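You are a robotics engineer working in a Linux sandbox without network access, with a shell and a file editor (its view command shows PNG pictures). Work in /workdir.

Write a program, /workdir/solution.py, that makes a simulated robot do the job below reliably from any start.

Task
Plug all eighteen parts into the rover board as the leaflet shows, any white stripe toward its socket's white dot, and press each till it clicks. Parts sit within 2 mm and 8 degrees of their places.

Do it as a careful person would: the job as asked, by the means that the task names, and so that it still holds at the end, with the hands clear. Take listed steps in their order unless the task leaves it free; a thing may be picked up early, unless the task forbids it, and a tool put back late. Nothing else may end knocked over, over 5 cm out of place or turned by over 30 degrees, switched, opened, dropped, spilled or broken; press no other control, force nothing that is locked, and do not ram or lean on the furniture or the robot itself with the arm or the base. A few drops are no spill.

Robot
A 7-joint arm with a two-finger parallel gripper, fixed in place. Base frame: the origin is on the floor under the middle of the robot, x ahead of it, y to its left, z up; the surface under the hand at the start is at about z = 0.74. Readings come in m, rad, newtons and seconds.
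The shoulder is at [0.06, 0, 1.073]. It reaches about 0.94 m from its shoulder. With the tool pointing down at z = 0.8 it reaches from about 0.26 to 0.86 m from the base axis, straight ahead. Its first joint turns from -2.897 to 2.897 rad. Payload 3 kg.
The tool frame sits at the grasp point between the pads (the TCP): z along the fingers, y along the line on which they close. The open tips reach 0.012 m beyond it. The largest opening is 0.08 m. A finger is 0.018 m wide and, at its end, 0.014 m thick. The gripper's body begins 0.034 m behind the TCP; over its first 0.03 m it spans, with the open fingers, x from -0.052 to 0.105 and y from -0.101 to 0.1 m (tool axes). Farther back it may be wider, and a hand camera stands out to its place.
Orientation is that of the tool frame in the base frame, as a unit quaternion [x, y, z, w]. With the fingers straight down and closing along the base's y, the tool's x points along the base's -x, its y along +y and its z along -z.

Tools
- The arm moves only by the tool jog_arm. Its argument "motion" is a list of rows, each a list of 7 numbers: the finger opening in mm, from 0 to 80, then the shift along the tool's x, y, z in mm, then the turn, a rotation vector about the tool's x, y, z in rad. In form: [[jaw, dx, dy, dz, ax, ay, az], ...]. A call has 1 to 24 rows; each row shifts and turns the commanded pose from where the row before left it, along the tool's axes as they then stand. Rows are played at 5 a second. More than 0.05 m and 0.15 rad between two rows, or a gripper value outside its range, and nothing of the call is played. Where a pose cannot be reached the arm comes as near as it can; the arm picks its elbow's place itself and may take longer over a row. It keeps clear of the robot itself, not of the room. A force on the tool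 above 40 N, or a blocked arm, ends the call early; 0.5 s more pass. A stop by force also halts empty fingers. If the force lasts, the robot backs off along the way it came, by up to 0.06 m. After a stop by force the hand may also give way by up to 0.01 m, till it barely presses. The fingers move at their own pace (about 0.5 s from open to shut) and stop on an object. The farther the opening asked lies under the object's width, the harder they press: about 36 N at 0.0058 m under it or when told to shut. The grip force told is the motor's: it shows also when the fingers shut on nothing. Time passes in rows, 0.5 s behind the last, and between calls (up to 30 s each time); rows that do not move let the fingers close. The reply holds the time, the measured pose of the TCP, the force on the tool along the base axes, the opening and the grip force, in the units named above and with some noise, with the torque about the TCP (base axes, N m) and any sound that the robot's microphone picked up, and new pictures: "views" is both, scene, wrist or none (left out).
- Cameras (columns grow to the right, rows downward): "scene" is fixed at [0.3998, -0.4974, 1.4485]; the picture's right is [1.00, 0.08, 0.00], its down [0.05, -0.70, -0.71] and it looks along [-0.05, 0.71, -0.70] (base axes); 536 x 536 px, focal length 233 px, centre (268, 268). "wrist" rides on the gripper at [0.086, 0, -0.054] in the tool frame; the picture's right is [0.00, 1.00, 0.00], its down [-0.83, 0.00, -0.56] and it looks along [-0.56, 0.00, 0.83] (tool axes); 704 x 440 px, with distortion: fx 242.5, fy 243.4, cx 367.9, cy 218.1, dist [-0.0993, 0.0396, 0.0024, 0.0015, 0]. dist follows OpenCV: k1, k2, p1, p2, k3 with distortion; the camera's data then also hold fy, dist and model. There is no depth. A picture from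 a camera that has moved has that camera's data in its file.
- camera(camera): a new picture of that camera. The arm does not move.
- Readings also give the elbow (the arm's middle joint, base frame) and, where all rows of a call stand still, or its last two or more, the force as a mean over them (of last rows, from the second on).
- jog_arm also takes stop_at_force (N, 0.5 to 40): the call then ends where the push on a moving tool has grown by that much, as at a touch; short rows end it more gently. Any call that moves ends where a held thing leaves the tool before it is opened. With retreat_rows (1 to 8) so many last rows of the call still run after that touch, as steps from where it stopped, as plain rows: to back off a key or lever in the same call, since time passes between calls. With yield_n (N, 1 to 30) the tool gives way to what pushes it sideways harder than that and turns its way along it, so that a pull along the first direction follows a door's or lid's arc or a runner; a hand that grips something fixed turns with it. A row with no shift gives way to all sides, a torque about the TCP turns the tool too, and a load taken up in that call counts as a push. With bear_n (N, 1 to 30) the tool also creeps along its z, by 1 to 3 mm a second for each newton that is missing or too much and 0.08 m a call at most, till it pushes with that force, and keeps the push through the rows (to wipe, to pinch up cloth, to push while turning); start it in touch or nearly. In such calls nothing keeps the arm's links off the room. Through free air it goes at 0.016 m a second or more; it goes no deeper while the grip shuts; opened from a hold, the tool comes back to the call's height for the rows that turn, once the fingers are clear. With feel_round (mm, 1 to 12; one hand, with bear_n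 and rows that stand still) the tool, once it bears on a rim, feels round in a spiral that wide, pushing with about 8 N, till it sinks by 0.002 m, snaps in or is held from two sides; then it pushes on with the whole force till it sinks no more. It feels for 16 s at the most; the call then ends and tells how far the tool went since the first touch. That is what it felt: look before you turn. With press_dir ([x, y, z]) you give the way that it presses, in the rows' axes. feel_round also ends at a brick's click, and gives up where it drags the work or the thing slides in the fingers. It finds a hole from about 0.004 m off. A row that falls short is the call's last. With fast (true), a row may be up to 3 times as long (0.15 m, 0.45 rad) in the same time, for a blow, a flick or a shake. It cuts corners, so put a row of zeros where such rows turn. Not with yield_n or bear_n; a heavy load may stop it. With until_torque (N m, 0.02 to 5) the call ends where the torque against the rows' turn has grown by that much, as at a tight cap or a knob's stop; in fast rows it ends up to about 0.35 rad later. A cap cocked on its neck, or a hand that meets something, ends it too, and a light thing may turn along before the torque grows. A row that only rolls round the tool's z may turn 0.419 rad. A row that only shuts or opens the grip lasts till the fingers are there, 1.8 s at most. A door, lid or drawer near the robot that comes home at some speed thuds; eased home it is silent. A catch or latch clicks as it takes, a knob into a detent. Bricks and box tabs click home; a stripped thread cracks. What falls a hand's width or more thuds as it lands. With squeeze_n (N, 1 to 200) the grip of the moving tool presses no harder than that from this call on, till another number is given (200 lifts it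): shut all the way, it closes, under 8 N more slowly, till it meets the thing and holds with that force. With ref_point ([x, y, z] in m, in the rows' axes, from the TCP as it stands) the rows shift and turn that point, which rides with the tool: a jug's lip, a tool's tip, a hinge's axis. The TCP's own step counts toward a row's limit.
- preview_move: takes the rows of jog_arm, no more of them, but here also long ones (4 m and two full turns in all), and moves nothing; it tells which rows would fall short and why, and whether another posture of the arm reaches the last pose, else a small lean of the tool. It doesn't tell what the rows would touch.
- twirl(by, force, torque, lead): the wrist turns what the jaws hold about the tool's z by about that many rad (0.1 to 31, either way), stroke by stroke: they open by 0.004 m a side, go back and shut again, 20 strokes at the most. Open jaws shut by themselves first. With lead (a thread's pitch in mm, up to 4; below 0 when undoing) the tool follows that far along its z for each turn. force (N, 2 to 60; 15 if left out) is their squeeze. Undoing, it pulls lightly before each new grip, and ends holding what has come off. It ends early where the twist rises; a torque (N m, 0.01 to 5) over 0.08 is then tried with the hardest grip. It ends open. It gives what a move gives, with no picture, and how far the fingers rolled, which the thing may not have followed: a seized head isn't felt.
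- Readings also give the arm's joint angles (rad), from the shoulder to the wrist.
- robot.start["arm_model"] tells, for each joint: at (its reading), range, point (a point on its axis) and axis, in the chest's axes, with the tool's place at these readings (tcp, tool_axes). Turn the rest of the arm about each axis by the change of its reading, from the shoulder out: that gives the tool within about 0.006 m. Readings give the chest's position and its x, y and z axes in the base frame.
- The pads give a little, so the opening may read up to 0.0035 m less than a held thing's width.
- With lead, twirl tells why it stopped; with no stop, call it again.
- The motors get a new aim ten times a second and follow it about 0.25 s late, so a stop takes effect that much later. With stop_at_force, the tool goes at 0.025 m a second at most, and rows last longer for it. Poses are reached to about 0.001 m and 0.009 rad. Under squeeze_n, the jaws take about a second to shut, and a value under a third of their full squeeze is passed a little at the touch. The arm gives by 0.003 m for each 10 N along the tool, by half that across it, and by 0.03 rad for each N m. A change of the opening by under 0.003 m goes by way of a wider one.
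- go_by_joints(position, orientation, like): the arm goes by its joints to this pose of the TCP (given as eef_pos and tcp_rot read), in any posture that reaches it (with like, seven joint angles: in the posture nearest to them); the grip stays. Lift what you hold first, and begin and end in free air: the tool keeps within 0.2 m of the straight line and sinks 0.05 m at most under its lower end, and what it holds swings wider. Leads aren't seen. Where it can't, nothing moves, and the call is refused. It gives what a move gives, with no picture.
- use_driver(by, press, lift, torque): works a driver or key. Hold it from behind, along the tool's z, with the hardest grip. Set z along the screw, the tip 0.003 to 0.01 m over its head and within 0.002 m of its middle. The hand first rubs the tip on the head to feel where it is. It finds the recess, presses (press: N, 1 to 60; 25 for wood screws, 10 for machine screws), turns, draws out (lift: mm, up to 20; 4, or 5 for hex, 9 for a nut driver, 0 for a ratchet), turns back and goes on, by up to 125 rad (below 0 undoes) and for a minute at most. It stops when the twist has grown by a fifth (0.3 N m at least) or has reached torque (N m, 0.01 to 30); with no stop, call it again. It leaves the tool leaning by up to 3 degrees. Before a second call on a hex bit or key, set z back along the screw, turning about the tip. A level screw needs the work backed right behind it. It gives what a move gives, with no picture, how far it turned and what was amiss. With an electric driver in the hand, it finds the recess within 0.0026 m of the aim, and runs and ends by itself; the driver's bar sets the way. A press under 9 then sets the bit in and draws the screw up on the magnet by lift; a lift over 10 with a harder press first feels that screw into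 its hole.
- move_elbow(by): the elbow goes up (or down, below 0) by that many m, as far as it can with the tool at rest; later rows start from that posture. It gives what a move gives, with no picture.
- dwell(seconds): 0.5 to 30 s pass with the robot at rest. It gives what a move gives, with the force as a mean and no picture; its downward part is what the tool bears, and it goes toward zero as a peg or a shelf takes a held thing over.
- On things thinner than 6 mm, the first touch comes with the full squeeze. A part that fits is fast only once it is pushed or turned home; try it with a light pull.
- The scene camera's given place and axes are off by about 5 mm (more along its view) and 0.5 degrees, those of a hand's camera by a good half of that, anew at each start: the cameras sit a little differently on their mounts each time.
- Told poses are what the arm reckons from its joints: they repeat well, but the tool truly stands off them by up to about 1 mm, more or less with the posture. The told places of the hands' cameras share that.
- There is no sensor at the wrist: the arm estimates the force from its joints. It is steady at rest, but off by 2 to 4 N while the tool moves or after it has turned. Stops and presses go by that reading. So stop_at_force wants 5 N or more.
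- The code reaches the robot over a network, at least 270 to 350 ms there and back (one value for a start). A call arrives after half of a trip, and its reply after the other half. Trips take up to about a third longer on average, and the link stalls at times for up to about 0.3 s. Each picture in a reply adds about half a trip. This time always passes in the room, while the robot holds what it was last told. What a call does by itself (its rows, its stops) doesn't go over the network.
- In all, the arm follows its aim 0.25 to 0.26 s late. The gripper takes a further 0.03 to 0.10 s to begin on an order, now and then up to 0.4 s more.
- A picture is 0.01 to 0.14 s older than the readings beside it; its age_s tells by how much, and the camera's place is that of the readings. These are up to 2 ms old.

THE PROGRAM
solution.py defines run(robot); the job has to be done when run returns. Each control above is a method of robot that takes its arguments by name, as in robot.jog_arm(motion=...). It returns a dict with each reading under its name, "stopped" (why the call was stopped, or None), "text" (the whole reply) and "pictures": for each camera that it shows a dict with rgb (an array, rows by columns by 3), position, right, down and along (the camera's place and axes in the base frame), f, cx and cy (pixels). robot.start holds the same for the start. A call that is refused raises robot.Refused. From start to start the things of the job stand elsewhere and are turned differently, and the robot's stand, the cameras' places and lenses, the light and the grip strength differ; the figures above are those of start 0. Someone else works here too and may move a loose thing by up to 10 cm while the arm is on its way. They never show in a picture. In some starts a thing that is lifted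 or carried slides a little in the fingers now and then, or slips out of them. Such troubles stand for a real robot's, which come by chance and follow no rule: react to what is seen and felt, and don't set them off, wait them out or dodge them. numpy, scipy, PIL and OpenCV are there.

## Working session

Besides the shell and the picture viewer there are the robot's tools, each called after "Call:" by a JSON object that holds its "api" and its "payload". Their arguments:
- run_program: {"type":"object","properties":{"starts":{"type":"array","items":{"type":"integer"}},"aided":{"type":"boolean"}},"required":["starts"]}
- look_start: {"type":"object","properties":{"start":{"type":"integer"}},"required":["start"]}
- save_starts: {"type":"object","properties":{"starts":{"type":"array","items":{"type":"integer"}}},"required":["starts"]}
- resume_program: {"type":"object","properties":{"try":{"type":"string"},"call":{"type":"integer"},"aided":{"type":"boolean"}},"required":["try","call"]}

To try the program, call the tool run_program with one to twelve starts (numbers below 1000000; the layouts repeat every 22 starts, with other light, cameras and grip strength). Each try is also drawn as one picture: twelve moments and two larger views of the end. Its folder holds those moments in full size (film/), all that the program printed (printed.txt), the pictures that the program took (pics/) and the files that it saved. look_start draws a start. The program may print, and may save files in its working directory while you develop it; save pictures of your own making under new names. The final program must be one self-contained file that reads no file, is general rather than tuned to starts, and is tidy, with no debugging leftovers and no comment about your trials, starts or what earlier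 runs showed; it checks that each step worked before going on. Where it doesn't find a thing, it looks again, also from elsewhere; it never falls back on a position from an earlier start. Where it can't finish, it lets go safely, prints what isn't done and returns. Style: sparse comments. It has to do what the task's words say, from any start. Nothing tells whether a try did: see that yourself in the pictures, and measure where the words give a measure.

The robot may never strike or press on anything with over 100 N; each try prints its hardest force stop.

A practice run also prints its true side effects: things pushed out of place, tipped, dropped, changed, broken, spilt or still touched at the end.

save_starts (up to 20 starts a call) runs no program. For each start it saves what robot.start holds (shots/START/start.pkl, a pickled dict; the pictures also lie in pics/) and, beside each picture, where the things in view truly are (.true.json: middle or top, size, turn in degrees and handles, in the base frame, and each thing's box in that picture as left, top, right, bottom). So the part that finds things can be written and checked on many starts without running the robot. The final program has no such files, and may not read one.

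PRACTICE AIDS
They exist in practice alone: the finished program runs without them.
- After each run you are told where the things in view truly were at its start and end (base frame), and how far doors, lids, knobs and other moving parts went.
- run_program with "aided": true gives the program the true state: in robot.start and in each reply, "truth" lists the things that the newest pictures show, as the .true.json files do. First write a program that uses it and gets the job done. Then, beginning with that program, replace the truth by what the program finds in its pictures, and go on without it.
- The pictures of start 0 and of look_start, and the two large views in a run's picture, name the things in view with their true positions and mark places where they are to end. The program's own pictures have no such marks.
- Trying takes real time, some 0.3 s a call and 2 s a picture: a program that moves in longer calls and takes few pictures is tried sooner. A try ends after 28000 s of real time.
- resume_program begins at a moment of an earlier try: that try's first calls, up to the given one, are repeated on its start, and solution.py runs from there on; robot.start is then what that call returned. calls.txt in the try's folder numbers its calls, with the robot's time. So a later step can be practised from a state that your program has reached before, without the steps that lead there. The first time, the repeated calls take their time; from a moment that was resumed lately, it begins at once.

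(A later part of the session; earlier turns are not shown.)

```bash
cd /workdir; ls; wc -l src/*.py; cat dev/t_plan2.py; cat src/80_job.py | sed -n 1,260p
```

```text
dev
pics
runs
shots
solution.py
src
start0
   78 src/00_head.py
   83 src/10_shape.py
   89 src/20_models.py
  158 src/30_fit.py
  198 src/35_recognise.py
  120 src/40_arm.py
   94 src/50_board.py
  239 src/60_bench.py
  236 src/70_plan.py
  499 src/80_job.py
 1794 total
from load import *
def desc(b,m,P):
    Tp,Tg=m.start@m.grip.G,m.goal@m.grip.G; d=np.degrees
    return '%s c%.1f ax%s sl%.0f pick %.0f goal %.0f hold %.2f -> %s z%.0f t%.0f'%('PLUG' if m.final else 'move' if type(m.grip) is Grips else 'pinch',m.cost,'xy'[int(abs(m.grip.G[1,1])>.5)],d(m.grip.slant),d(angle(Tp[:3,2],-EZ)),d(angle(Tg[:3,2],-EZ)),type(m.grip)(m.grip.kind,m.grip.G[None],0,0,0,0).hold()[0][0],b.flat(m.goal[:3,3]).round(),m.goal[2,3]-740,d(angle(m.goal[:3,2],EZ)))
def work(run):
    b,_=getstate(run); rng=np.random.default_rng(0); job=Job.__new__(Job); job.bench=b; out=[]
    home=looking_at(b.board[:3,3],np.arctan2(b.board[1,1],b.board[0,1]),190,110)
    for s in sorted(SOCKETS,key=lambda s:(s.step,KINDS[s.kind].striped)):
        ps=[p for p in b.loose if p.kind is KINDS[s.kind]]
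        if not ps: continue
        p=min(ps,key=lambda p:p.tilt); txt=f'{run[4:]} {s.label} {b.flat(p.at).round()} t{np.degrees(p.tilt):.0f}: '; n=0; k=0; p.T=settled(p.T); P0=p.at
        for n in range(5):
            t=time.time(); sp=Space(b,p); m=None
            for k,mv in enumerate(plan_moves(sp,p,s,rng)):
                pick,drop=mv.start@mv.grip.G,mv.goal@mv.grip.G; a,c=job.hover(p,pick),shifted(drop,24*EZ)
                if job.route(sp,home,a,70) and job.route(sp,a,c,mv.grip.width): m=mv; break
            if m is None: txt+=' NOPLAN'; n=9; break
            txt+=('\n      ' if n else '')+desc(b,m,p.T)+' #%d %.0fs'%(k,time.time()-t); p.T=m.goal
            if p.kind.size[1]<10 and abs(p.tilt-138*DEG)<.02: R=rot(unit(np.cross(EZ,p.T[:3,2]))*-48*DEG)@p.T[:3,:3]; p.T=pose(R,p.at+((p.kind.shape.points@p.T[2,:3]).min()-(p.kind.shape.points@R[2]).min())*EZ)
            if m.final: break
        if n>2 or k or b.flat(P0)[0]<-270 or n and 'A' in s.label[-1]: print(txt,flush=True)
        b.loose.remove(p); p.T=b.seat(s); b.seated[s]=p
if __name__=='__main__':
    import multiprocessing as mp
    mp.Pool(2).map(work,sys.argv[1:],1)
# ---------------------------------------------------------------- the job

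class Trouble(Exception):
    """A step did not work out."""


def at_height(T, z):
    return shifted(T, (z - T[2, 3]) * EZ)


def way_out(T):
    """The steepest direction in which the open fingers can leave what is between them."""
    return unit(EZ - T[2, 1] * T[:3, 1])


class Job:
    def __init__(self, robot):
        self.arm, self.rng = Arm(robot), np.random.default_rng(0)
        self.bench = self.part = self.held = None

    # ------------------------------------------------------------ getting about

    def load(self, held=None):
        held = self.held if held is None else held
        return None if held is None else apply(held, corners(-self.part.kind.size / 2, self.part.kind.size / 2))

    def route(self, space, start, goal, width, load=None):
        """Stops on a free way: up, across, if need be by the middle of the bench, and down.

        The hand goes by way of upright from one strong lean to another, which keeps the wrist from winding up.
        """
        tips = np.r_[corners((-9, -width / 2 - 14, 0), (9, width / 2 + 14, TIP)), np.zeros((0, 3)) if load is None else load]
        z = max(max(T[2, 3], TABLE + 44 - (tips @ T[2, :3]).min()) for T in (start, goal))
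        leans = angle(np.array([start[:3, 2], goal[:3, 2]]), -EZ).max() > 22 * DEG and norm(untwist(inv(start) @ goal) / (60, 60, 60, 0.4, 0.4, 0.4)) > 1
        for lift, detour in ((0, 0), (12, 0), (28, 0), (10, 0.4), (50, 0), (10, 1), (80, 0), (40, 0.4), (40, 1), (120, 1)):
            hub = self.bench.spot((0.3 * self.bench.flat(start[:3, 3] + goal[:3, 3])[0], -160), z + lift)
            ends = [at_height(T, z + lift) for T in (start, goal)]
            turns = [shifted(T, detour * (hub - T[:3, 3])) for T in ends]
            stops = [ends[0], turns[0], *(map(upright, turns) if leans else ()), turns[1], ends[1]]
            way = np.array([T for a, b in zip(stops, stops[1:]) for T in [a] + between(a, b, 12, 0.08)])
            if lift >= 40 and detour:
                way = way[norm(way[:, :3, 3] - way[0, :3, 3]) > 15]
            if space.room(way, width, load).min(initial=9) > 5 and strain(way).max(initial=0) < max(1, strain(np.array(ends)).max() + 0.1):
                return stops + [goal]
        return None

    def travel(self, goal, jaw=None, look=False):
        arm = self.arm
        stops = self.route(Space(self.bench), arm.aim, goal, arm.opening if jaw is None else max(jaw, arm.opening), self.load())
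        if stops is None:
            raise Trouble("no free way")
        stops = [b for a, b in zip([arm.aim] + stops, stops) if norm(untwist(inv(a) @ b) * (1, 1, 1, 50, 50, 50)) > 0.5] or [goal]
        if not arm.move(*stops, jaw=jaw, look=look):
            raise Trouble("the arm was stopped on its way")
        return arm.picture

    def lower(self, goal, up, heights=(2.5, 1, 0), force=13):
        """Come down on a goal gently."""
        arm = self.arm
        for attempt in range(2):
            if arm.play(between(arm.aim, shifted(goal, 4.5 * up), 5) + [shifted(goal, 4.5 * up)], stop_at_force=force):
                break
        else:
            raise Trouble("something is in the way")
        if not all(arm.creep(shifted(goal, height * up), stop_at_force=force) for height in heights):
            raise Trouble("something is in the way")

    def rise(self, height, look=False):
        arm = self.arm
        arm.move(shifted(arm.aim, 8 * way_out(arm.T)), shifted(arm.T, height * way_out(arm.T)), step=10, look=look)

    # ------------------------------------------------------------ looking

    def find_board(self):
        arm = self.arm
        for bearing in (None, 0.9, 0.3, -0.3, -0.9, 1.5, -1.5):
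            if bearing is not None:
                arm.move(pose(pointing_down(bearing, 0.2), rot(EZ * bearing) @ (480, 0, 1060) + 60 * EX), look=True)
            board, share = board_outline(arm.picture)
            if share > 0.25:
                arm.move(looking_at(apply(board, (0, -20, 0)), np.arctan2(board[1, 1], board[0, 1]), 260, 110), look=True)
                board, contrast = snap_to_dots(arm.picture, board_outline(arm.picture)[0])
                if contrast > 0.25:
                    return board
        raise Trouble("the board was not found")

    def calibrate(self):
        """Find the board, and learn from it how the camera sits. Returns the pictures taken."""
        arm, board, sightings = self.arm, self.find_board(), []
        self.bench, pictures = Bench(board), [arm.picture]
        heading, space = np.arctan2(board[1, 1], board[0, 1]), Space(self.bench)
        for turn, height, back, pitch in ((-1.4, 160, 60, 0), (-0.7, 200, 20, -0.35), (0, 150, 70, 0), (0, 130, 140, 0.35),
                                          (0.9, 200, 80, 0), (1.6, 160, 60, 0), (2.4, 180, 40, 0)):
            goal = looking_at(apply(board, (0, -25, 0)), heading + turn, height, back, pitch)
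            if strain(goal) < 0.9 and space.room(goal[None], 80)[0] > 6 and arm.can_follow([goal]):
                picture = self.travel(goal, look=True)
                T = snap_to_dots(picture, board)[0] if len(sightings) < 3 else board
                T, information = locate_board(picture, T, (3, 3, 3, 0.01, 0.01, 0.01), (2.5, 1.0))
                sightings.append((picture, inv(picture.T) @ T, information))
                board = calibrate(arm.lens, sightings, board)
                pictures.append(picture)
        fits = [(q, *locate_board(q, board, (1, 1, 1, 0.004, 0.004, 0.004))) for q in pictures[1:]]
        self.bench = Bench(calibrate(arm.lens, [(q, inv(q.T) @ T, information) for q, T, information in fits], board))
        plans = [plan_view(q, self.bench.plane(TABLE), (-300, -90), (300, 60), 4.0) for q in pictures]
        table = np.median(np.concatenate([rgb[valid & (greenness(rgb) == 0)] for rgb, valid, _ in plans]), 0)
        arm.lens.gain = (table.mean() / table).astype(np.float32)
        return pictures

    def survey(self, pictures=(), height=190.0, turn=0.0):
        """Look over the whole bench."""
        bench, pictures = self.bench, list(pictures)
        heading, space = np.arctan2(bench.board[1, 1], bench.board[0, 1]) + turn, Space(bench)
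        for row, y in enumerate((-60, -170, -280)):
            for x in np.linspace(310, -250, 5)[::-1 if row % 2 else 1]:
                for back, pitch in ((0, 0), (50, 0), (90, 0.2), (140, 0.4)):
                    goal = looking_at(bench.spot((x, y), TABLE + 7), heading, height, back, pitch)
                    if strain(goal) < 0.7 and space.room(goal[None], 80)[0] > 10:
                        with contextlib.suppress(Trouble):
                            pictures.append(self.travel(goal, 80, True))
                        break
        if len(pictures) < 6:
            raise Trouble("the bench can't be looked over")
        if bench.leaflet is None:
            bench.find_edges(pictures)
        bench.find_holder(pictures)
        bench.update(pictures)
        bench.disturbed = False

    def views(self, spot, count, stances=((100, 75, 0), (115, 40, 0), (125, 120, 0), (110, 150, 0.35), (170, 170, 0.35))):
        """Close pictures of a spot from different sides."""
        arm, space, pictures = self.arm, Space(self.bench), []
        goals = np.array([looking_at(spot, heading, *stance) for stance in stances for heading in np.arange(24) * 15 * DEG + self.rng.random()])
        goals = goals[(strain(goals) < 0.75) & (space.room(goals, 70) > 8)]
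        eyes = (goals @ CAMERA)[:, :3, 3]
        sight = np.linspace(0.15, 0.7, 12)[:, None, None] * (eyes - spot) + spot
        hidden = space.over(apply(space.frame, sight).transpose(1, 2, 0), 0).min(1) < 0
        cost = norm(eyes - spot) / 60 + 2 * strain(goals) + 3 * hidden + 0.3 * abs(wrist_turn(goals)[1] - 0.8)
        for _ in range(3 * count):
            if len(pictures) == count or np.all(cost > 99):
                break
            k = np.argmin(cost + 0.3 * abs(wrist_turn(goals)[1] - wrist_turn(arm.T)[1]))
            cost[k] = 100
            with contextlib.suppress(Trouble):
                pictures.append(self.travel(goals[k], 70, True))
                cost += 6 * ramp(angle(eyes - spot, eyes[k] - spot), 0.75, 0.1)
        if not pictures:
            raise Trouble("there is no view of it")
        return pictures

    def inspect(self, spot):
        """Look closely at a spot; the part that lies there, if any."""
        bench, pictures = self.bench, self.views(spot, 3)
        if bench.is_on_holder(spot, 30):
            bench.fit_holder(pictures, bench.holder)
        bench.update(pictures, spot, 65)
        part = min(bench.loose, key=lambda p: norm(p.at - spot), default=None)
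        if part is None or norm(part.at - spot) > 24 or not any(q in pictures for q in part.pictures):
            bench.update(pictures, spot, 140)
            return None
        if part.kind is KINDS["buzzer"] and part.tilt < 45 * DEG:
            # its row of pins shows only from low down
            pins = apply(part.T, (0, 0, -6))
            with contextlib.suppress(Trouble):
                crops = [Crop(q, pins, 9, 0.3) for q in self.views(pins, 3, ((42, 115, 0.45), (55, 140, 0.45), (70, 160, 0.4)))]
                part.T = min((part.T, part.T @ QUARTER_TURN), key=lambda T: misfit(part.kind.shape, T, crops))
        return part

    def seek(self, kind):
        """A loose part of that kind, freshly seen from close by."""
        bench, surveys = self.bench, 0
        for _ in range(12):
            needed = collections.Counter(KINDS[s.kind] for s in SOCKETS if s not in bench.seated)
            known = collections.Counter(p.kind for p in bench.loose)
            parts = [p for p in bench.loose if p.kind is kind]
            doubtful = [p for p in bench.loose if known[p.kind] > needed[p.kind] and self.rng.random() < 0.5]
            if (parts or doubtful) and not bench.disturbed:
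                old = min(parts or doubtful, key=lambda p: len(p.failed_grips) + p.tilt / 2 - 3 * bench.is_on_board(p.at)
                          + norm(p.at - self.arm.T[:3, 3]) / 400)
                part = self.inspect(old.at)
                if part and part.kind is kind:
                    part.failed_grips = old.failed_grips
                    return part
            elif surveys < 3:
                self.survey(height=(175, 140, 160)[surveys], turn=(0.0, 0.9, -0.7)[surveys])
                surveys += 1
            else:
                break
        return None

    # ------------------------------------------------------------ handling

    def hover(self, part, T):
        """Backed off from a grip till the finger tips are over the part."""
        lowest = (corners((-9, -25, 0), (9, 25, TIP)) @ T[2, :3]).min() + T[2, 3]
        top = apply(part.T, part.kind.shape.points)[:, 2].max()
        return shifted(T, max(top + 14 - lowest, 20) * way_out(T))

    def choose(self, part, socket, aside):
        space = Space(self.bench, part)
        for move in plan_moves(space, part, socket, self.rng, aside):
            pick, drop = move.start @ move.grip.G, move.goal @ move.grip.G
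            over_pick, over_drop = self.hover(part, pick), shifted(drop, 24 * EZ)
            there = self.route(space, self.arm.aim, over_pick, 70)
            across = self.route(space, over_pick, over_drop, move.grip.width)
            if there and across and self.arm.can_follow(there + [pick] + across + [drop]):
                return move
        part.failed_grips.append(np.zeros((4, 4)))
        raise Trouble("no way to grip it")

    def pick(self, part, move, doubt):
        arm, kind, grip = self.arm, part.kind, move.grip
        picture = self.travel(self.hover(part, move.start @ grip.G), look=True, jaw=grip.width + 2 * grip.gap)
        seen = polish(kind, part.pictures[-3:] + [picture], part.T, (0.38,))
        if doubt and Part(kind, seen, [Evidence(picture, part.at)]).fit < SURE - 0.1:
            return False
        seen = settled(seen)
        start, part.T = seen @ inv(part.T) @ move.start, seen
        goal = start @ grip.G
        part.failed_grips.append(goal)
        self.lower(goal, way_out(goal))
        if norm(arm.T[:3, 3] - goal[:3, 3]) > 0.5:
            arm.creep(goal)
        self.part, held = part, inv(arm.T) @ start
        self.bench.loose.remove(part)
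        held[1, 3], held[:3, :3] = 0, grip.G[:3, :3].T
        arm.wait(2, jaw=0, squeeze_n=4)
        arm.wait(3, squeeze_n=200)
        if arm.opening < 2.5 or type(grip) is Grips and not -3.5 < arm.opening - grip.width < 2.5:
            raise Trouble("the fingers did not close on it properly")
        self.held, self.width = held, arm.opening
        if self.bench.is_on_holder(part.at):
            self.work_loose()
        self.rise(norm(self.hover(part, goal)[:3, 3] - arm.T[:3, 3]) + 4)
        self.check_hold()
        return True

    def work_loose(self):
        """Lift the part a little. If it is wedged on a pocket and the holder comes along, twist it free."""
        arm, bench, start, middle = self.arm, self.bench, self.arm.aim, self.part.at
        away = unit(min(((middle - apply(bench.holder, at)) * (1, 1, 0) for at, _ in POCKETS), key=norm))
        pivot = pose(p=middle - 7 * away)
        for swing in (0, 15, 20, 25, 25):
            start = shifted(start, 0.12 * swing * away)
            twisted = [shifted(pivot @ pose(rot(EZ * side * swing * DEG)) @ inv(pivot) @ start, 0.7 * EZ) for side in (0, 1, -1, 1, -1, 0) if swing]
            arm.move(*twisted, shifted(start, 9 * way_out(start)), step=5, look=True)
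            self.check_hold()
            if bench.holder_rise(arm.picture, middle) < 3:
                return
            bench.disturbed = True
        arm.move(shifted(start, EZ), step=3, stop_at_force=13)
        self.let_go()
        raise Trouble("it is wedged on the holder")

    def check_hold(self):
        if self.arm.opening < self.width - 2.5:
            raise Trouble("it slipped out")

    def measure_hold(self, proof=0.9):
        """From the newest picture, how the part sits in the fingers now. One view tells little of a turn, so that needs proof."""
        arm, kind, picture = self.arm, self.part.kind, self.arm.picture
```

```bash
cd /workdir; cat src/70_plan.py; cat src/40_arm.py
```

```text
# ---------------------------------------------------------------- planning grips and moves

TIP = 12.2


def skin(section, half_width, spacing, taper=0.0):
    """Points on a solid with that outline in the tool's x-z plane, narrower by that share at its ends."""
    section = np.array(section, float)
    rim = np.concatenate([np.linspace(a, b, int(norm(b - a) / spacing) + 1, endpoint=False) for a, b in zip(section, np.roll(section, -1, 0))])
    inside = [p for p in grid_points(section.min(0), section.max(0), 1.5 * spacing).reshape(-1, 2)
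              if cv2.pointPolygonTest(section.astype(np.float32), tuple(p), False) > 0]
    ys = np.linspace(-half_width, half_width, int(2 * half_width / spacing) + 2)
    points = [(x, y, z) for y in ys for x, z in rim] + [(x, y, z) for y in ys[[0, -1]] for x, z in inside]
    return np.array([(x * (1 - taper * (y / half_width) ** 2), y, z) for x, y, z in points])


BODY = np.concatenate([skin([(-22, -34), (22, -34), (32, -45), (32, -110), (-32, -110), (-32, -45)], 101, 11, 0.35),
                       skin([(-32, -34), (-45, -34), (-52, -45.7), (-52, -110), (-32, -110)], 45, 11),
                       skin([(32, -55), (70, -55), (97, -49.5), (105, -61), (105, -85), (32, -115)], 28, 11),
                       [(r * np.cos(a), r * np.sin(a), z) for z, r in ((-120, 48), (-140, 55), (-165, 62), (-200, 70), (-260, 70))
                        for a in np.arange(24) * np.pi / 12]])
# a finger: x, z, the share of its thickness, and that thickness
FINGER = np.array([(x * (1 + (TIP - z) / 280), z, share, 14 + max(4 - z, 0) * 0.34) for z in (TIP, 8, 4, -1, -7, -14, -22, -32)
                   for x in np.linspace(-9, 9, 5) for share in np.linspace(0, 1, 5) if z == TIP or abs(x) == 9 or share == 1])


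class Space:
    """The room for the hand above the bench's height map."""

    def __init__(self, bench, without=None):
        self.bench, self.top = bench, bench.heights(without)
        self.frame = shifted(inv(bench.plane(0)), (*(0.5 - MAP[0]), 0))
        self.maps = np.array([cv2.dilate(self.top, disc(margin)) for margin in (1, 3, 5)])

    def over(self, P, level):
        """Heights of points (poses, xyz, points) in the map's frame over the map widened by 1, 3 or 5 mm."""
        rows, columns = self.top.shape
        cells = np.clip(P[:, 1], 0, rows - 1).astype(np.int32) * columns + np.clip(P[:, 0], 0, columns - 1).astype(np.int32)
        return P[:, 2] - self.maps.take(cells + np.reshape(level, (-1, 1)) * self.top.size)

    def placed(self, T, points):
        T = (self.frame @ T).astype(np.float32)
        return T[:, :3, :3] @ points.T.astype(np.float32) + T[:, :3, 3:]

    def finger_room(self, T, width, gap=0.0, level=0):
        """How far the fingers, from that width out to a gap on each side, could sink."""
        across = np.reshape(width, (-1, 1)) / 2 + FINGER[:, 2] * (FINGER[:, 3] + np.reshape(gap, (-1, 1)))
        middle = self.placed(T, np.c_[FINGER[:, 0], 0 * FINGER[:, 0], FINGER[:, 1]])
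        out = ((self.frame @ T)[:, :3, 1:2] * across[:, None]).astype(np.float32)
        return np.minimum(self.over(middle + out, level), self.over(middle - out, level)).min(1) - 0.7

    def body_room(self, T):
        return self.over(self.placed(T, BODY), 2).min(1) - 2.0

    def room(self, T, width, load=None):
        room = np.minimum(self.finger_room(T, width, 0, 2), self.body_room(T))
        return room if load is None else np.minimum(room, self.over(self.placed(T, load), 2).min(1))


class Grips:
    """Tool poses G in a part's frame, each with the width held, the gap at each finger and the margin kept."""

    def __init__(self, kind, G, width, gap, level, cost):
        self.kind, self.G, self.width, self.gap, self.level, self.cost = kind, G, width, gap, level, cost

    def __getitem__(self, chosen):
        return type(self)(self.kind, *(column[chosen] for column in (self.G, self.width, self.gap, self.level, self.cost)))

    @property
    def slant(self):
        return np.arccos(np.clip(-self.G[..., 2, 2], -1, 1))

    def hold(self):
        """The share of the gripped faces that the pads cover, and how far off the part's axis they do."""
        lo, hi = self.kind.body
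        a, f = (v.ravel() for v in np.meshgrid(np.linspace(-0.47, 0.47, 15), np.linspace(0.06, 0.94, 8)))
        side = abs(np.cross(self.G[:, :3, 1], EZ))
        length, bottom = side @ (hi - lo), abs(self.G[:, :2, 1]) @ self.kind.faces_from
        a, z = a * length[:, None], hi[2] + f * (bottom - hi[2])[:, None]
        P = (a[..., None] * side[:, None] + z[..., None] * EZ - self.G[:, None, :3, 3]) @ self.G[:, :3, :3]
        inside = ramp(abs(P[..., 0]), 9.3, 8.3) * ramp(P[..., 2], TIP + 0.3, TIP - 0.7) * (P[..., 2] > -8)
        return inside.mean(1) * np.maximum(length / 18, 1), abs(np.sum(a * inside, 1)) / (inside.sum(1) + 1e-6)

    def fitted(self, space, P, weight=1.0, opened=True, most_strain=1.0):
        """The grips that work with the part at P, each raised as far as it must be."""
        T = P @ self.G
        grips = self[(T[:, 2, 2] < -0.27) & (abs(T[:, 2, 1]) < 0.6) & (strain(T) < most_strain)]
        up = P[2, :3] - (grips.G[:, :3, 1] @ P[2, :3])[:, None] * grips.G[:, :3, 1]
        lift = -space.finger_room(P @ grips.G, grips.width, grips.gap if opened else 2.6, grips.level)
        grips, lift, up = grips[lift < 11], lift[lift < 11], up[lift < 11]
        lift = np.maximum(np.maximum(lift, 0), -space.body_room(P @ grips.G))
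        grips.G[:, :3, 3] += lift[:, None] * up / (up @ P[2, :3])[:, None]
        T = P @ grips.G
        grips.cost += weight * (angle(T[:, :3, 2], -EZ) / (45 * DEG)) ** 2 + 3 * T[:, 2, 1] ** 2 + 1.5 * strain(T) ** 2 + 0.06 * lift
        grips = grips[lift < 11]
        return grips[grips.hold()[0] > 0.1]

    def avoiding(self, part):
        """With a higher cost for grips like those that have failed on the part."""
        grips, T = self[np.arange(len(self.G))], part.T @ self.G
        for failed in part.failed_grips:
            grips.cost += (abs(T[:, :3, 1] @ failed[:3, 1]) > 0.9) * (1.5 + 2.5 * (T[:, :3, 2] @ failed[:3, 2] > 0.97))
        return grips

    def ranked(self, space, P):
        """With the quality of the hold counted in, the best first; they must still be free at P."""
        grips = self[space.finger_room(P @ self.G, self.width, self.gap, self.level) > -0.3]
        share, off_axis = grips.hold()
        grips.cost += 4 * ramp(share, 0.5, 0.05) ** 2 + 0.15 * off_axis
        return grips[np.argsort(grips.cost)]


class Pinches(Grips):
    """Grips on whatever the jaws meet, good only for getting a part out of a tight place."""

    def hold(self):
        depth = TIP - ((self.kind.shape.points - self.G[:, None, :3, 3]) @ self.G[:, :3, 2:])[..., 0].min(1)
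        return ramp(depth, 2, 10), 0 * depth


def all_pinches(part):
    points, rows = part.kind.shape.points @ part.T[:3, :3].T, []
    for heading, pitch, level in itertools.product(np.arange(36) * 10 * DEG, (0, -0.45, 0.45), (0, 1)):
        R = pointing_down(heading, pitch)
        lo, hi = (points @ R).min(0), (points @ R).max(0)
        at = part.at + R @ (*(lo + hi)[:2] / 2, min(hi[2], lo[2] + 15) - TIP)
        rows.append((inv(part.T) @ pose(R, at), (hi - lo)[1], 2.6 + level, level, 5 + 0.25 * (hi - lo)[1] + 0.7 * (1 - level)))
    return Pinches(part.kind, *map(np.array, zip(*rows)))


@functools.cache
def all_grips(kind):
    rows, anchor = [], (13.2 - kind.height / 2) * EZ
    for closing, slant, side, level in itertools.product((EY, -EY, EX, -EX), np.arange(-180, 180, 5), (0, -4.5, 4.5), (0, 1)):
        R = rot(closing * slant * DEG) @ np.c_[np.cross(closing, -EZ), closing, -EZ]
        rows.append((pose(R, anchor - R @ (side, 0, 9.3)), abs(closing) @ kind.size, 2.6 + 2.4 * level, level,
                     0.4 * abs(closing[int(kind.size[1] < 10)]) + 0.06 * abs(side) + 0.7 * (1 - level)))
    return Grips(kind, *map(np.array, zip(*rows)))


Move = collections.namedtuple("Move", "cost grip start goal final")


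def resting_places(space, part, rng):
    """Poses in which to set a part down, drawn at random, each with a cost."""
    bench, kind = space.bench, part.kind
    xy, level = grid_points(*MAP, 1.0)[::3, ::3], space.top[::3, ::3]
    uneven = (cv2.dilate(space.top, disc(6)) - cv2.erode(space.top, disc(6)))[::3, ::3]
    inside = -np.max(bench.beyond(xy), 0)
    near_drop = (space.top - cv2.erode(space.top, np.ones((41, 41))))[::3, ::3] > 5
    on_board = abs(level - bench.board[2, 3]) < 1
    firm = on_board | (level < HOLDER_TOP + 2)
    weight = np.where(near_drop, 3 + 9 * on_board, ~on_board) * (firm & (uneven < 0.3) & (inside > 26) & (abs(xy[..., 0] - 30) < 300))
    turned = [(0.0, EX, 90)] + [(0.0, EY, 90)] * int(kind.size[0] < 35 and kind.size[1] > 10)
    upright = [(0.0, EX, 0), (0.0, EX, 0), (0.6, EX, 5), (0.6, EY, 5)]
    lo, hi = kind.shape.lo.min(0), kind.shape.hi.max(0)
    outline = np.array(list(itertools.product(*np.linspace(lo, hi, 3).T)))
    for n, cell in enumerate(rng.choice(weight.size, 5000, p=weight.ravel() / weight.sum())):
        options = upright if kind.striped and (part.tilt < 40 * DEG or part.tilt < 135 * DEG and n % 3) else turned
        cost, axis, degrees = options[rng.integers(len(options))]
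        R = rot(axis * degrees * DEG * rng.choice((-1, 1)))
        if n % 8 == 0 and (part.tilt > 20 * DEG or not kind.striped):
            cost, R = 1.0, part.T[:3, :3]
        R = bench.board[:3, :3] @ rot(EZ * np.pi / 2 * (rng.integers(4) + rng.integers(2) * rng.random())) @ R
        z = level.flat[cell]
        T = pose(R, bench.spot(xy.reshape(-1, 2)[cell], z - (kind.shape.points @ R[2]).min()))
        ground = space.placed(T[None], outline)
        ground[:, 2] = z
        if space.over(ground, 1).min() > -0.3 and space.over(ground, 0).max() < 0.3:
            yield cost + 0.001 * norm(T[:3, 3] - part.at) + 0.6 * on_board.flat[cell] + 2 * ramp(inside.flat[cell], 55, 26), T


def tipped(kind, T):
    """Head down and leaning so far that, let go, the part drops flat as in T."""
    R = rot(unit(np.cross(EZ, T[:3, 2])) * 48 * DEG) @ T[:3, :3]
    return pose(R, T[:3, 3] + ((kind.shape.points @ T[2, :3]).min() - (kind.shape.points @ R[2]).min()) * EZ)


def pick_ups(space, part):
    """(pose, grips) for the part as it lies, and as jaws that close level will turn it."""
    grips = all_grips(part.kind).avoiding(part)
    ways = [(part.T, grips.fitted(space, part.T, 0.6))]
    for k in (0, 1):
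        axis = part.T[:3, k]
        if 0.1 < abs(axis[2]) < 0.75:
            level = unit(axis * (1, 1, 0))
            start = pose(rot(unit(np.cross(axis, level)) * angle(axis, level)) @ part.T[:3, :3], part.at)
            some = grips[abs(grips.G[:, k, 1]) > 0.5]
            some.gap += np.maximum(abs(part.kind.shape.points @ (level @ part.T[:3, :3])).max() - some.width / 2, 0)
            some.cost += 0.5 + 6 * abs(axis[2])
            ways.append((start, some.fitted(space, start, 0.6)))
    ways.append((part.T, all_pinches(part).avoiding(part).fitted(space, part.T)))
    return [(start, grips) for start, grips in ways if len(grips.G)]


def distinct(moves, count):
    kept = []
    for move in sorted(moves, key=lambda m: m.cost):
        if len(kept) < count and not any(m.goal is move.goal and norm(rotvec(inv(m.grip.G) @ move.grip.G)) < 0.15 for m in kept):
            kept.append(move)
    return kept


def plan_moves(space, part, socket, rng, aside=False):
    """Ways to take a part to its socket or else to a better place, the best first; or just aside."""
    kind, sources = part.kind, pick_ups(space, part)
    seats = [space.bench.seat(socket) @ turn for turn in (np.eye(4), HALF_TURN)[:2 - kind.striped]]

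    def plugging(grips, seat):
        return grips[grips.slant < (27 if kind.striped else 62) * DEG].fitted(space, seat, 1.5, False)

    ways = [(plugging(grips, seat).ranked(space, start), start, seat) for start, grips in sources for seat in seats
            if type(grips) is Grips and (not kind.striped or part.tilt < 50 * DEG and norm(rotvec(inv(start) @ part.T)) < 20 * DEG)]
    direct = distinct([Move(g.cost[i], g[i], start, seat, True) for g, start, seat in ways for i in range(len(g.G))], 0 if aside else 8)
    yield from (move for move in direct if move.cost < 6)

    at_seats = [plugging(all_grips(kind), seat) for seat in seats]

    def prospect(T):
        costs = np.concatenate([grips.fitted(space, T, 0.6).ranked(space, T).cost for grips in at_seats])
        return costs.min() if len(costs) else 12 + all_grips(kind)[::6].fitted(space, T).slant.min(initial=np.pi) / (6 * DEG)

    moves = []
    for n, (cost, T) in enumerate(resting_places(space, part, rng) if sources else ()):
        if aside and (norm(T[:3, 3] - part.at) < 70 or space.bench.is_on_board(T[:3, 3])):
            continue
        goal = tipped(kind, T) if kind.size[1] < 10 and part.tilt > 135 * DEG and abs(T[2, 2]) < 0.1 else T
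        ways = [(grips.fitted(space, goal, 0.6, most_strain=0.6).ranked(space, start), start) for start, grips in sources
                if type(grips) is Grips or angle(T[2, :3], start[2, :3]) < 6 * DEG]
        ways = [(g.cost[0], g[0], start) for g, start in ways if len(g.G)]
        if ways:
            effort, grip, start = min(ways, key=lambda w: w[0])
            moves.append(Move(1 + cost + effort + prospect(T), grip, start, goal, False))
        if n > 900 or len(moves) > 400 or sum(m.cost < 12 for m in moves) > (10 if n > 200 else 50):
            break
    yield from distinct(moves + [move for move in direct if move.cost >= 6], 25)
# ---------------------------------------------------------------- the arm

SHOULDER = np.array([60.0, 0.0, 1073.0])


def pointing_down(heading, pitch=0.0):
    """Tool axes with the camera looking toward `heading`; a positive pitch lowers the camera."""
    return rot(EZ * heading) @ np.diag([-1.0, 1, -1]) @ rot(-EY * pitch)


def wrist_turn(T):
    """The bearing of the wrist, and the tool's heading from it as the last joint sees it."""
    x, z = T[..., :3, 0], T[..., :3, 2]
    level = x + x[..., 2:] / (1.000001 - z[..., 2:]) * (z - EZ)
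    wrist = T[..., :3, 3] - 207 * z - SHOULDER
    bearing = np.arctan2(wrist[..., 1], wrist[..., 0])
    return bearing, (np.arctan2(-level[..., 1], -level[..., 0]) - bearing + 0.75 * np.pi) % (2 * np.pi) - 0.75 * np.pi


def attitude(T):
    """The tool's lean, as a rotation vector, and its heading."""
    return unit(np.cross(-EZ, T[:3, 2])) * angle(-EZ, T[:3, 2]), sum(wrist_turn(T))


def strain(T):
    """0 for tool poses that the arm takes with ease, 1 and more for those that it can't."""
    z = T[..., :3, 2]
    d = T[..., :3, 3] - 207 * z - SHOULDER
    along = np.sum(d * z, -1)
    d = d - 88 * unit(d - along[..., None] * z)
    stretch, (bearing, turn) = np.clip(norm(d), 100, 900), wrist_turn(T)
    forearm = np.arcsin(d[..., 2] / stretch) - np.arccos(np.minimum((47600 + stretch ** 2) / (785.6 * stretch), 1)) - 0.21
    outward = z[..., 0] * np.cos(bearing) + z[..., 1] * np.sin(bearing)
    bend, sideways = forearm - np.arctan2(z[..., 2], outward), z[..., 1] * np.cos(bearing) - z[..., 0] * np.sin(bearing)
    last = np.maximum(abs(turn - 0.785), abs(turn - 0.785 + 0.55 * np.arctan2(sideways, np.maximum(bend, 0) + 0.25)))
    return np.max([(stretch - 690) / 22, (300 - stretch) / 50, (last - 2.35) / 0.38, (0.15 - bend - 0.3 * abs(sideways)) / 0.65, 0 * turn], 0)


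def upright(T):
    return pose(pointing_down(attitude(T)[1]), T[:3, 3])


def between(A, B, step=45.0, turn=0.13):
    """Poses from A (left out) to B, turning the way that the last joint allows."""
    (lean0, heading0), (lean1, heading1) = attitude(A), attitude(B)
    swing = np.hypot(1.1 * norm(lean1 - lean0), heading1 - heading0)
    count = int(max(1, np.ceil(norm(B[:3, 3] - A[:3, 3]) / step), np.ceil(swing / turn)))
    return [pose(rot(lean0 + f * (lean1 - lean0)) @ pointing_down(heading0 + f * (heading1 - heading0)),
                 A[:3, 3] + f * (B[:3, 3] - A[:3, 3])) for f in np.arange(1, count + 1) / count]


def looking_at(spot, heading, height, back, pitch=0.0):
    """The tool pose that puts the camera that far above and behind a spot."""
    R = pointing_down(heading, pitch)
    eye = spot + height * EZ - back * np.array([np.cos(heading), np.sin(heading), 0])
    return pose(R, eye - R @ CAMERA[:3, 3])


class Arm:
    def __init__(self, robot):
        self.robot, self.lens, self.picture = robot, Lens(), None
        self.note(robot.start)
        self.jaw, self.aim = min(self.opening, 80.0), self.T

    def note(self, reading):
        self.reading = reading
        self.T = pose(Rotation.from_quat(reading["tcp_rot"]).as_matrix(), np.array(reading["eef_pos"]) * 1000)
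        self.opening = reading["width"] * 1000
        self.force = np.array(reading.get("mean force", reading["ft_force"]))
        if "wrist" in reading["pictures"]:
            self.picture = Picture(reading, self.lens)

    def play(self, poses, jaw=None, look=False, **options):
        """Aim at the poses, one a row. False if the arm was stopped or fell short."""
        self.jaw = self.jaw if jaw is None else float(np.clip(jaw, 0, 80))
        while poses:
            now, poses = poses[:24], poses[24:]
            rows = [[self.jaw, *map(float, untwist(inv(a) @ b))] for a, b in zip([self.aim] + now, now)]
            self.note(self.robot.jog_arm(motion=rows, views="wrist" if look and not poses else "none", **options))
            failed = self.reading["stopped"] or "out of reach" in self.reading["text"]
            self.aim = self.T if failed or "bear_n" in options or "yield_n" in options else now[-1]
            if failed:
                return False
        return True

    def move(self, *stops, step=45.0, **options):
        poses = []
        for stop in stops:
            poses += between(poses[-1] if poses else self.aim, stop, step) + [stop]
        return self.play(poses + [stops[-1]], **options)

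    def wait(self, rows=3, **options):
        return self.play([self.aim] * rows, **options)

    def creep(self, goal, rows=2, **options):
        """Shift the aim by what the tool lacks to the goal, since it sticks a little."""
        lack = goal[:3, 3] - self.T[:3, 3]
        return self.play([pose(goal[:3, :3], self.aim[:3, 3] + lack * (0.7, 0.7, 0.9))] * rows, **options)

    @property
    def is_twisted(self):
        return abs(self.reading["joint angles"][4]) > 2.2 or self.reading["joint angles"][5] < -0.3

    def go_by_joints(self, T):
        bearing, turn = wrist_turn(T)
        self.note(self.robot.go_by_joints(position=list(T[:3, 3] / 1000), orientation=list(Rotation.from_matrix(T[:3, :3]).as_quat()),
                                          like=[float(bearing), 0.4, 0.0, 1.9, 0.0, 0.7, float(-turn)]))
        self.aim = self.T

    def can_follow(self, stops):
        poses = [self.aim]
        for stop in stops:
            poses += between(poses[-1], stop, 400, 1.0)
        for count in (len(poses), len(poses) // 2):
            try:
                rows = [[self.jaw, *map(float, untwist(inv(a) @ b))] for a, b in zip(poses, poses[1:count])]
                return "every row is in reach" in self.robot.preview_move(motion=rows[:24])["text"]
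            except self.robot.Refused:
                continue
        return True
```

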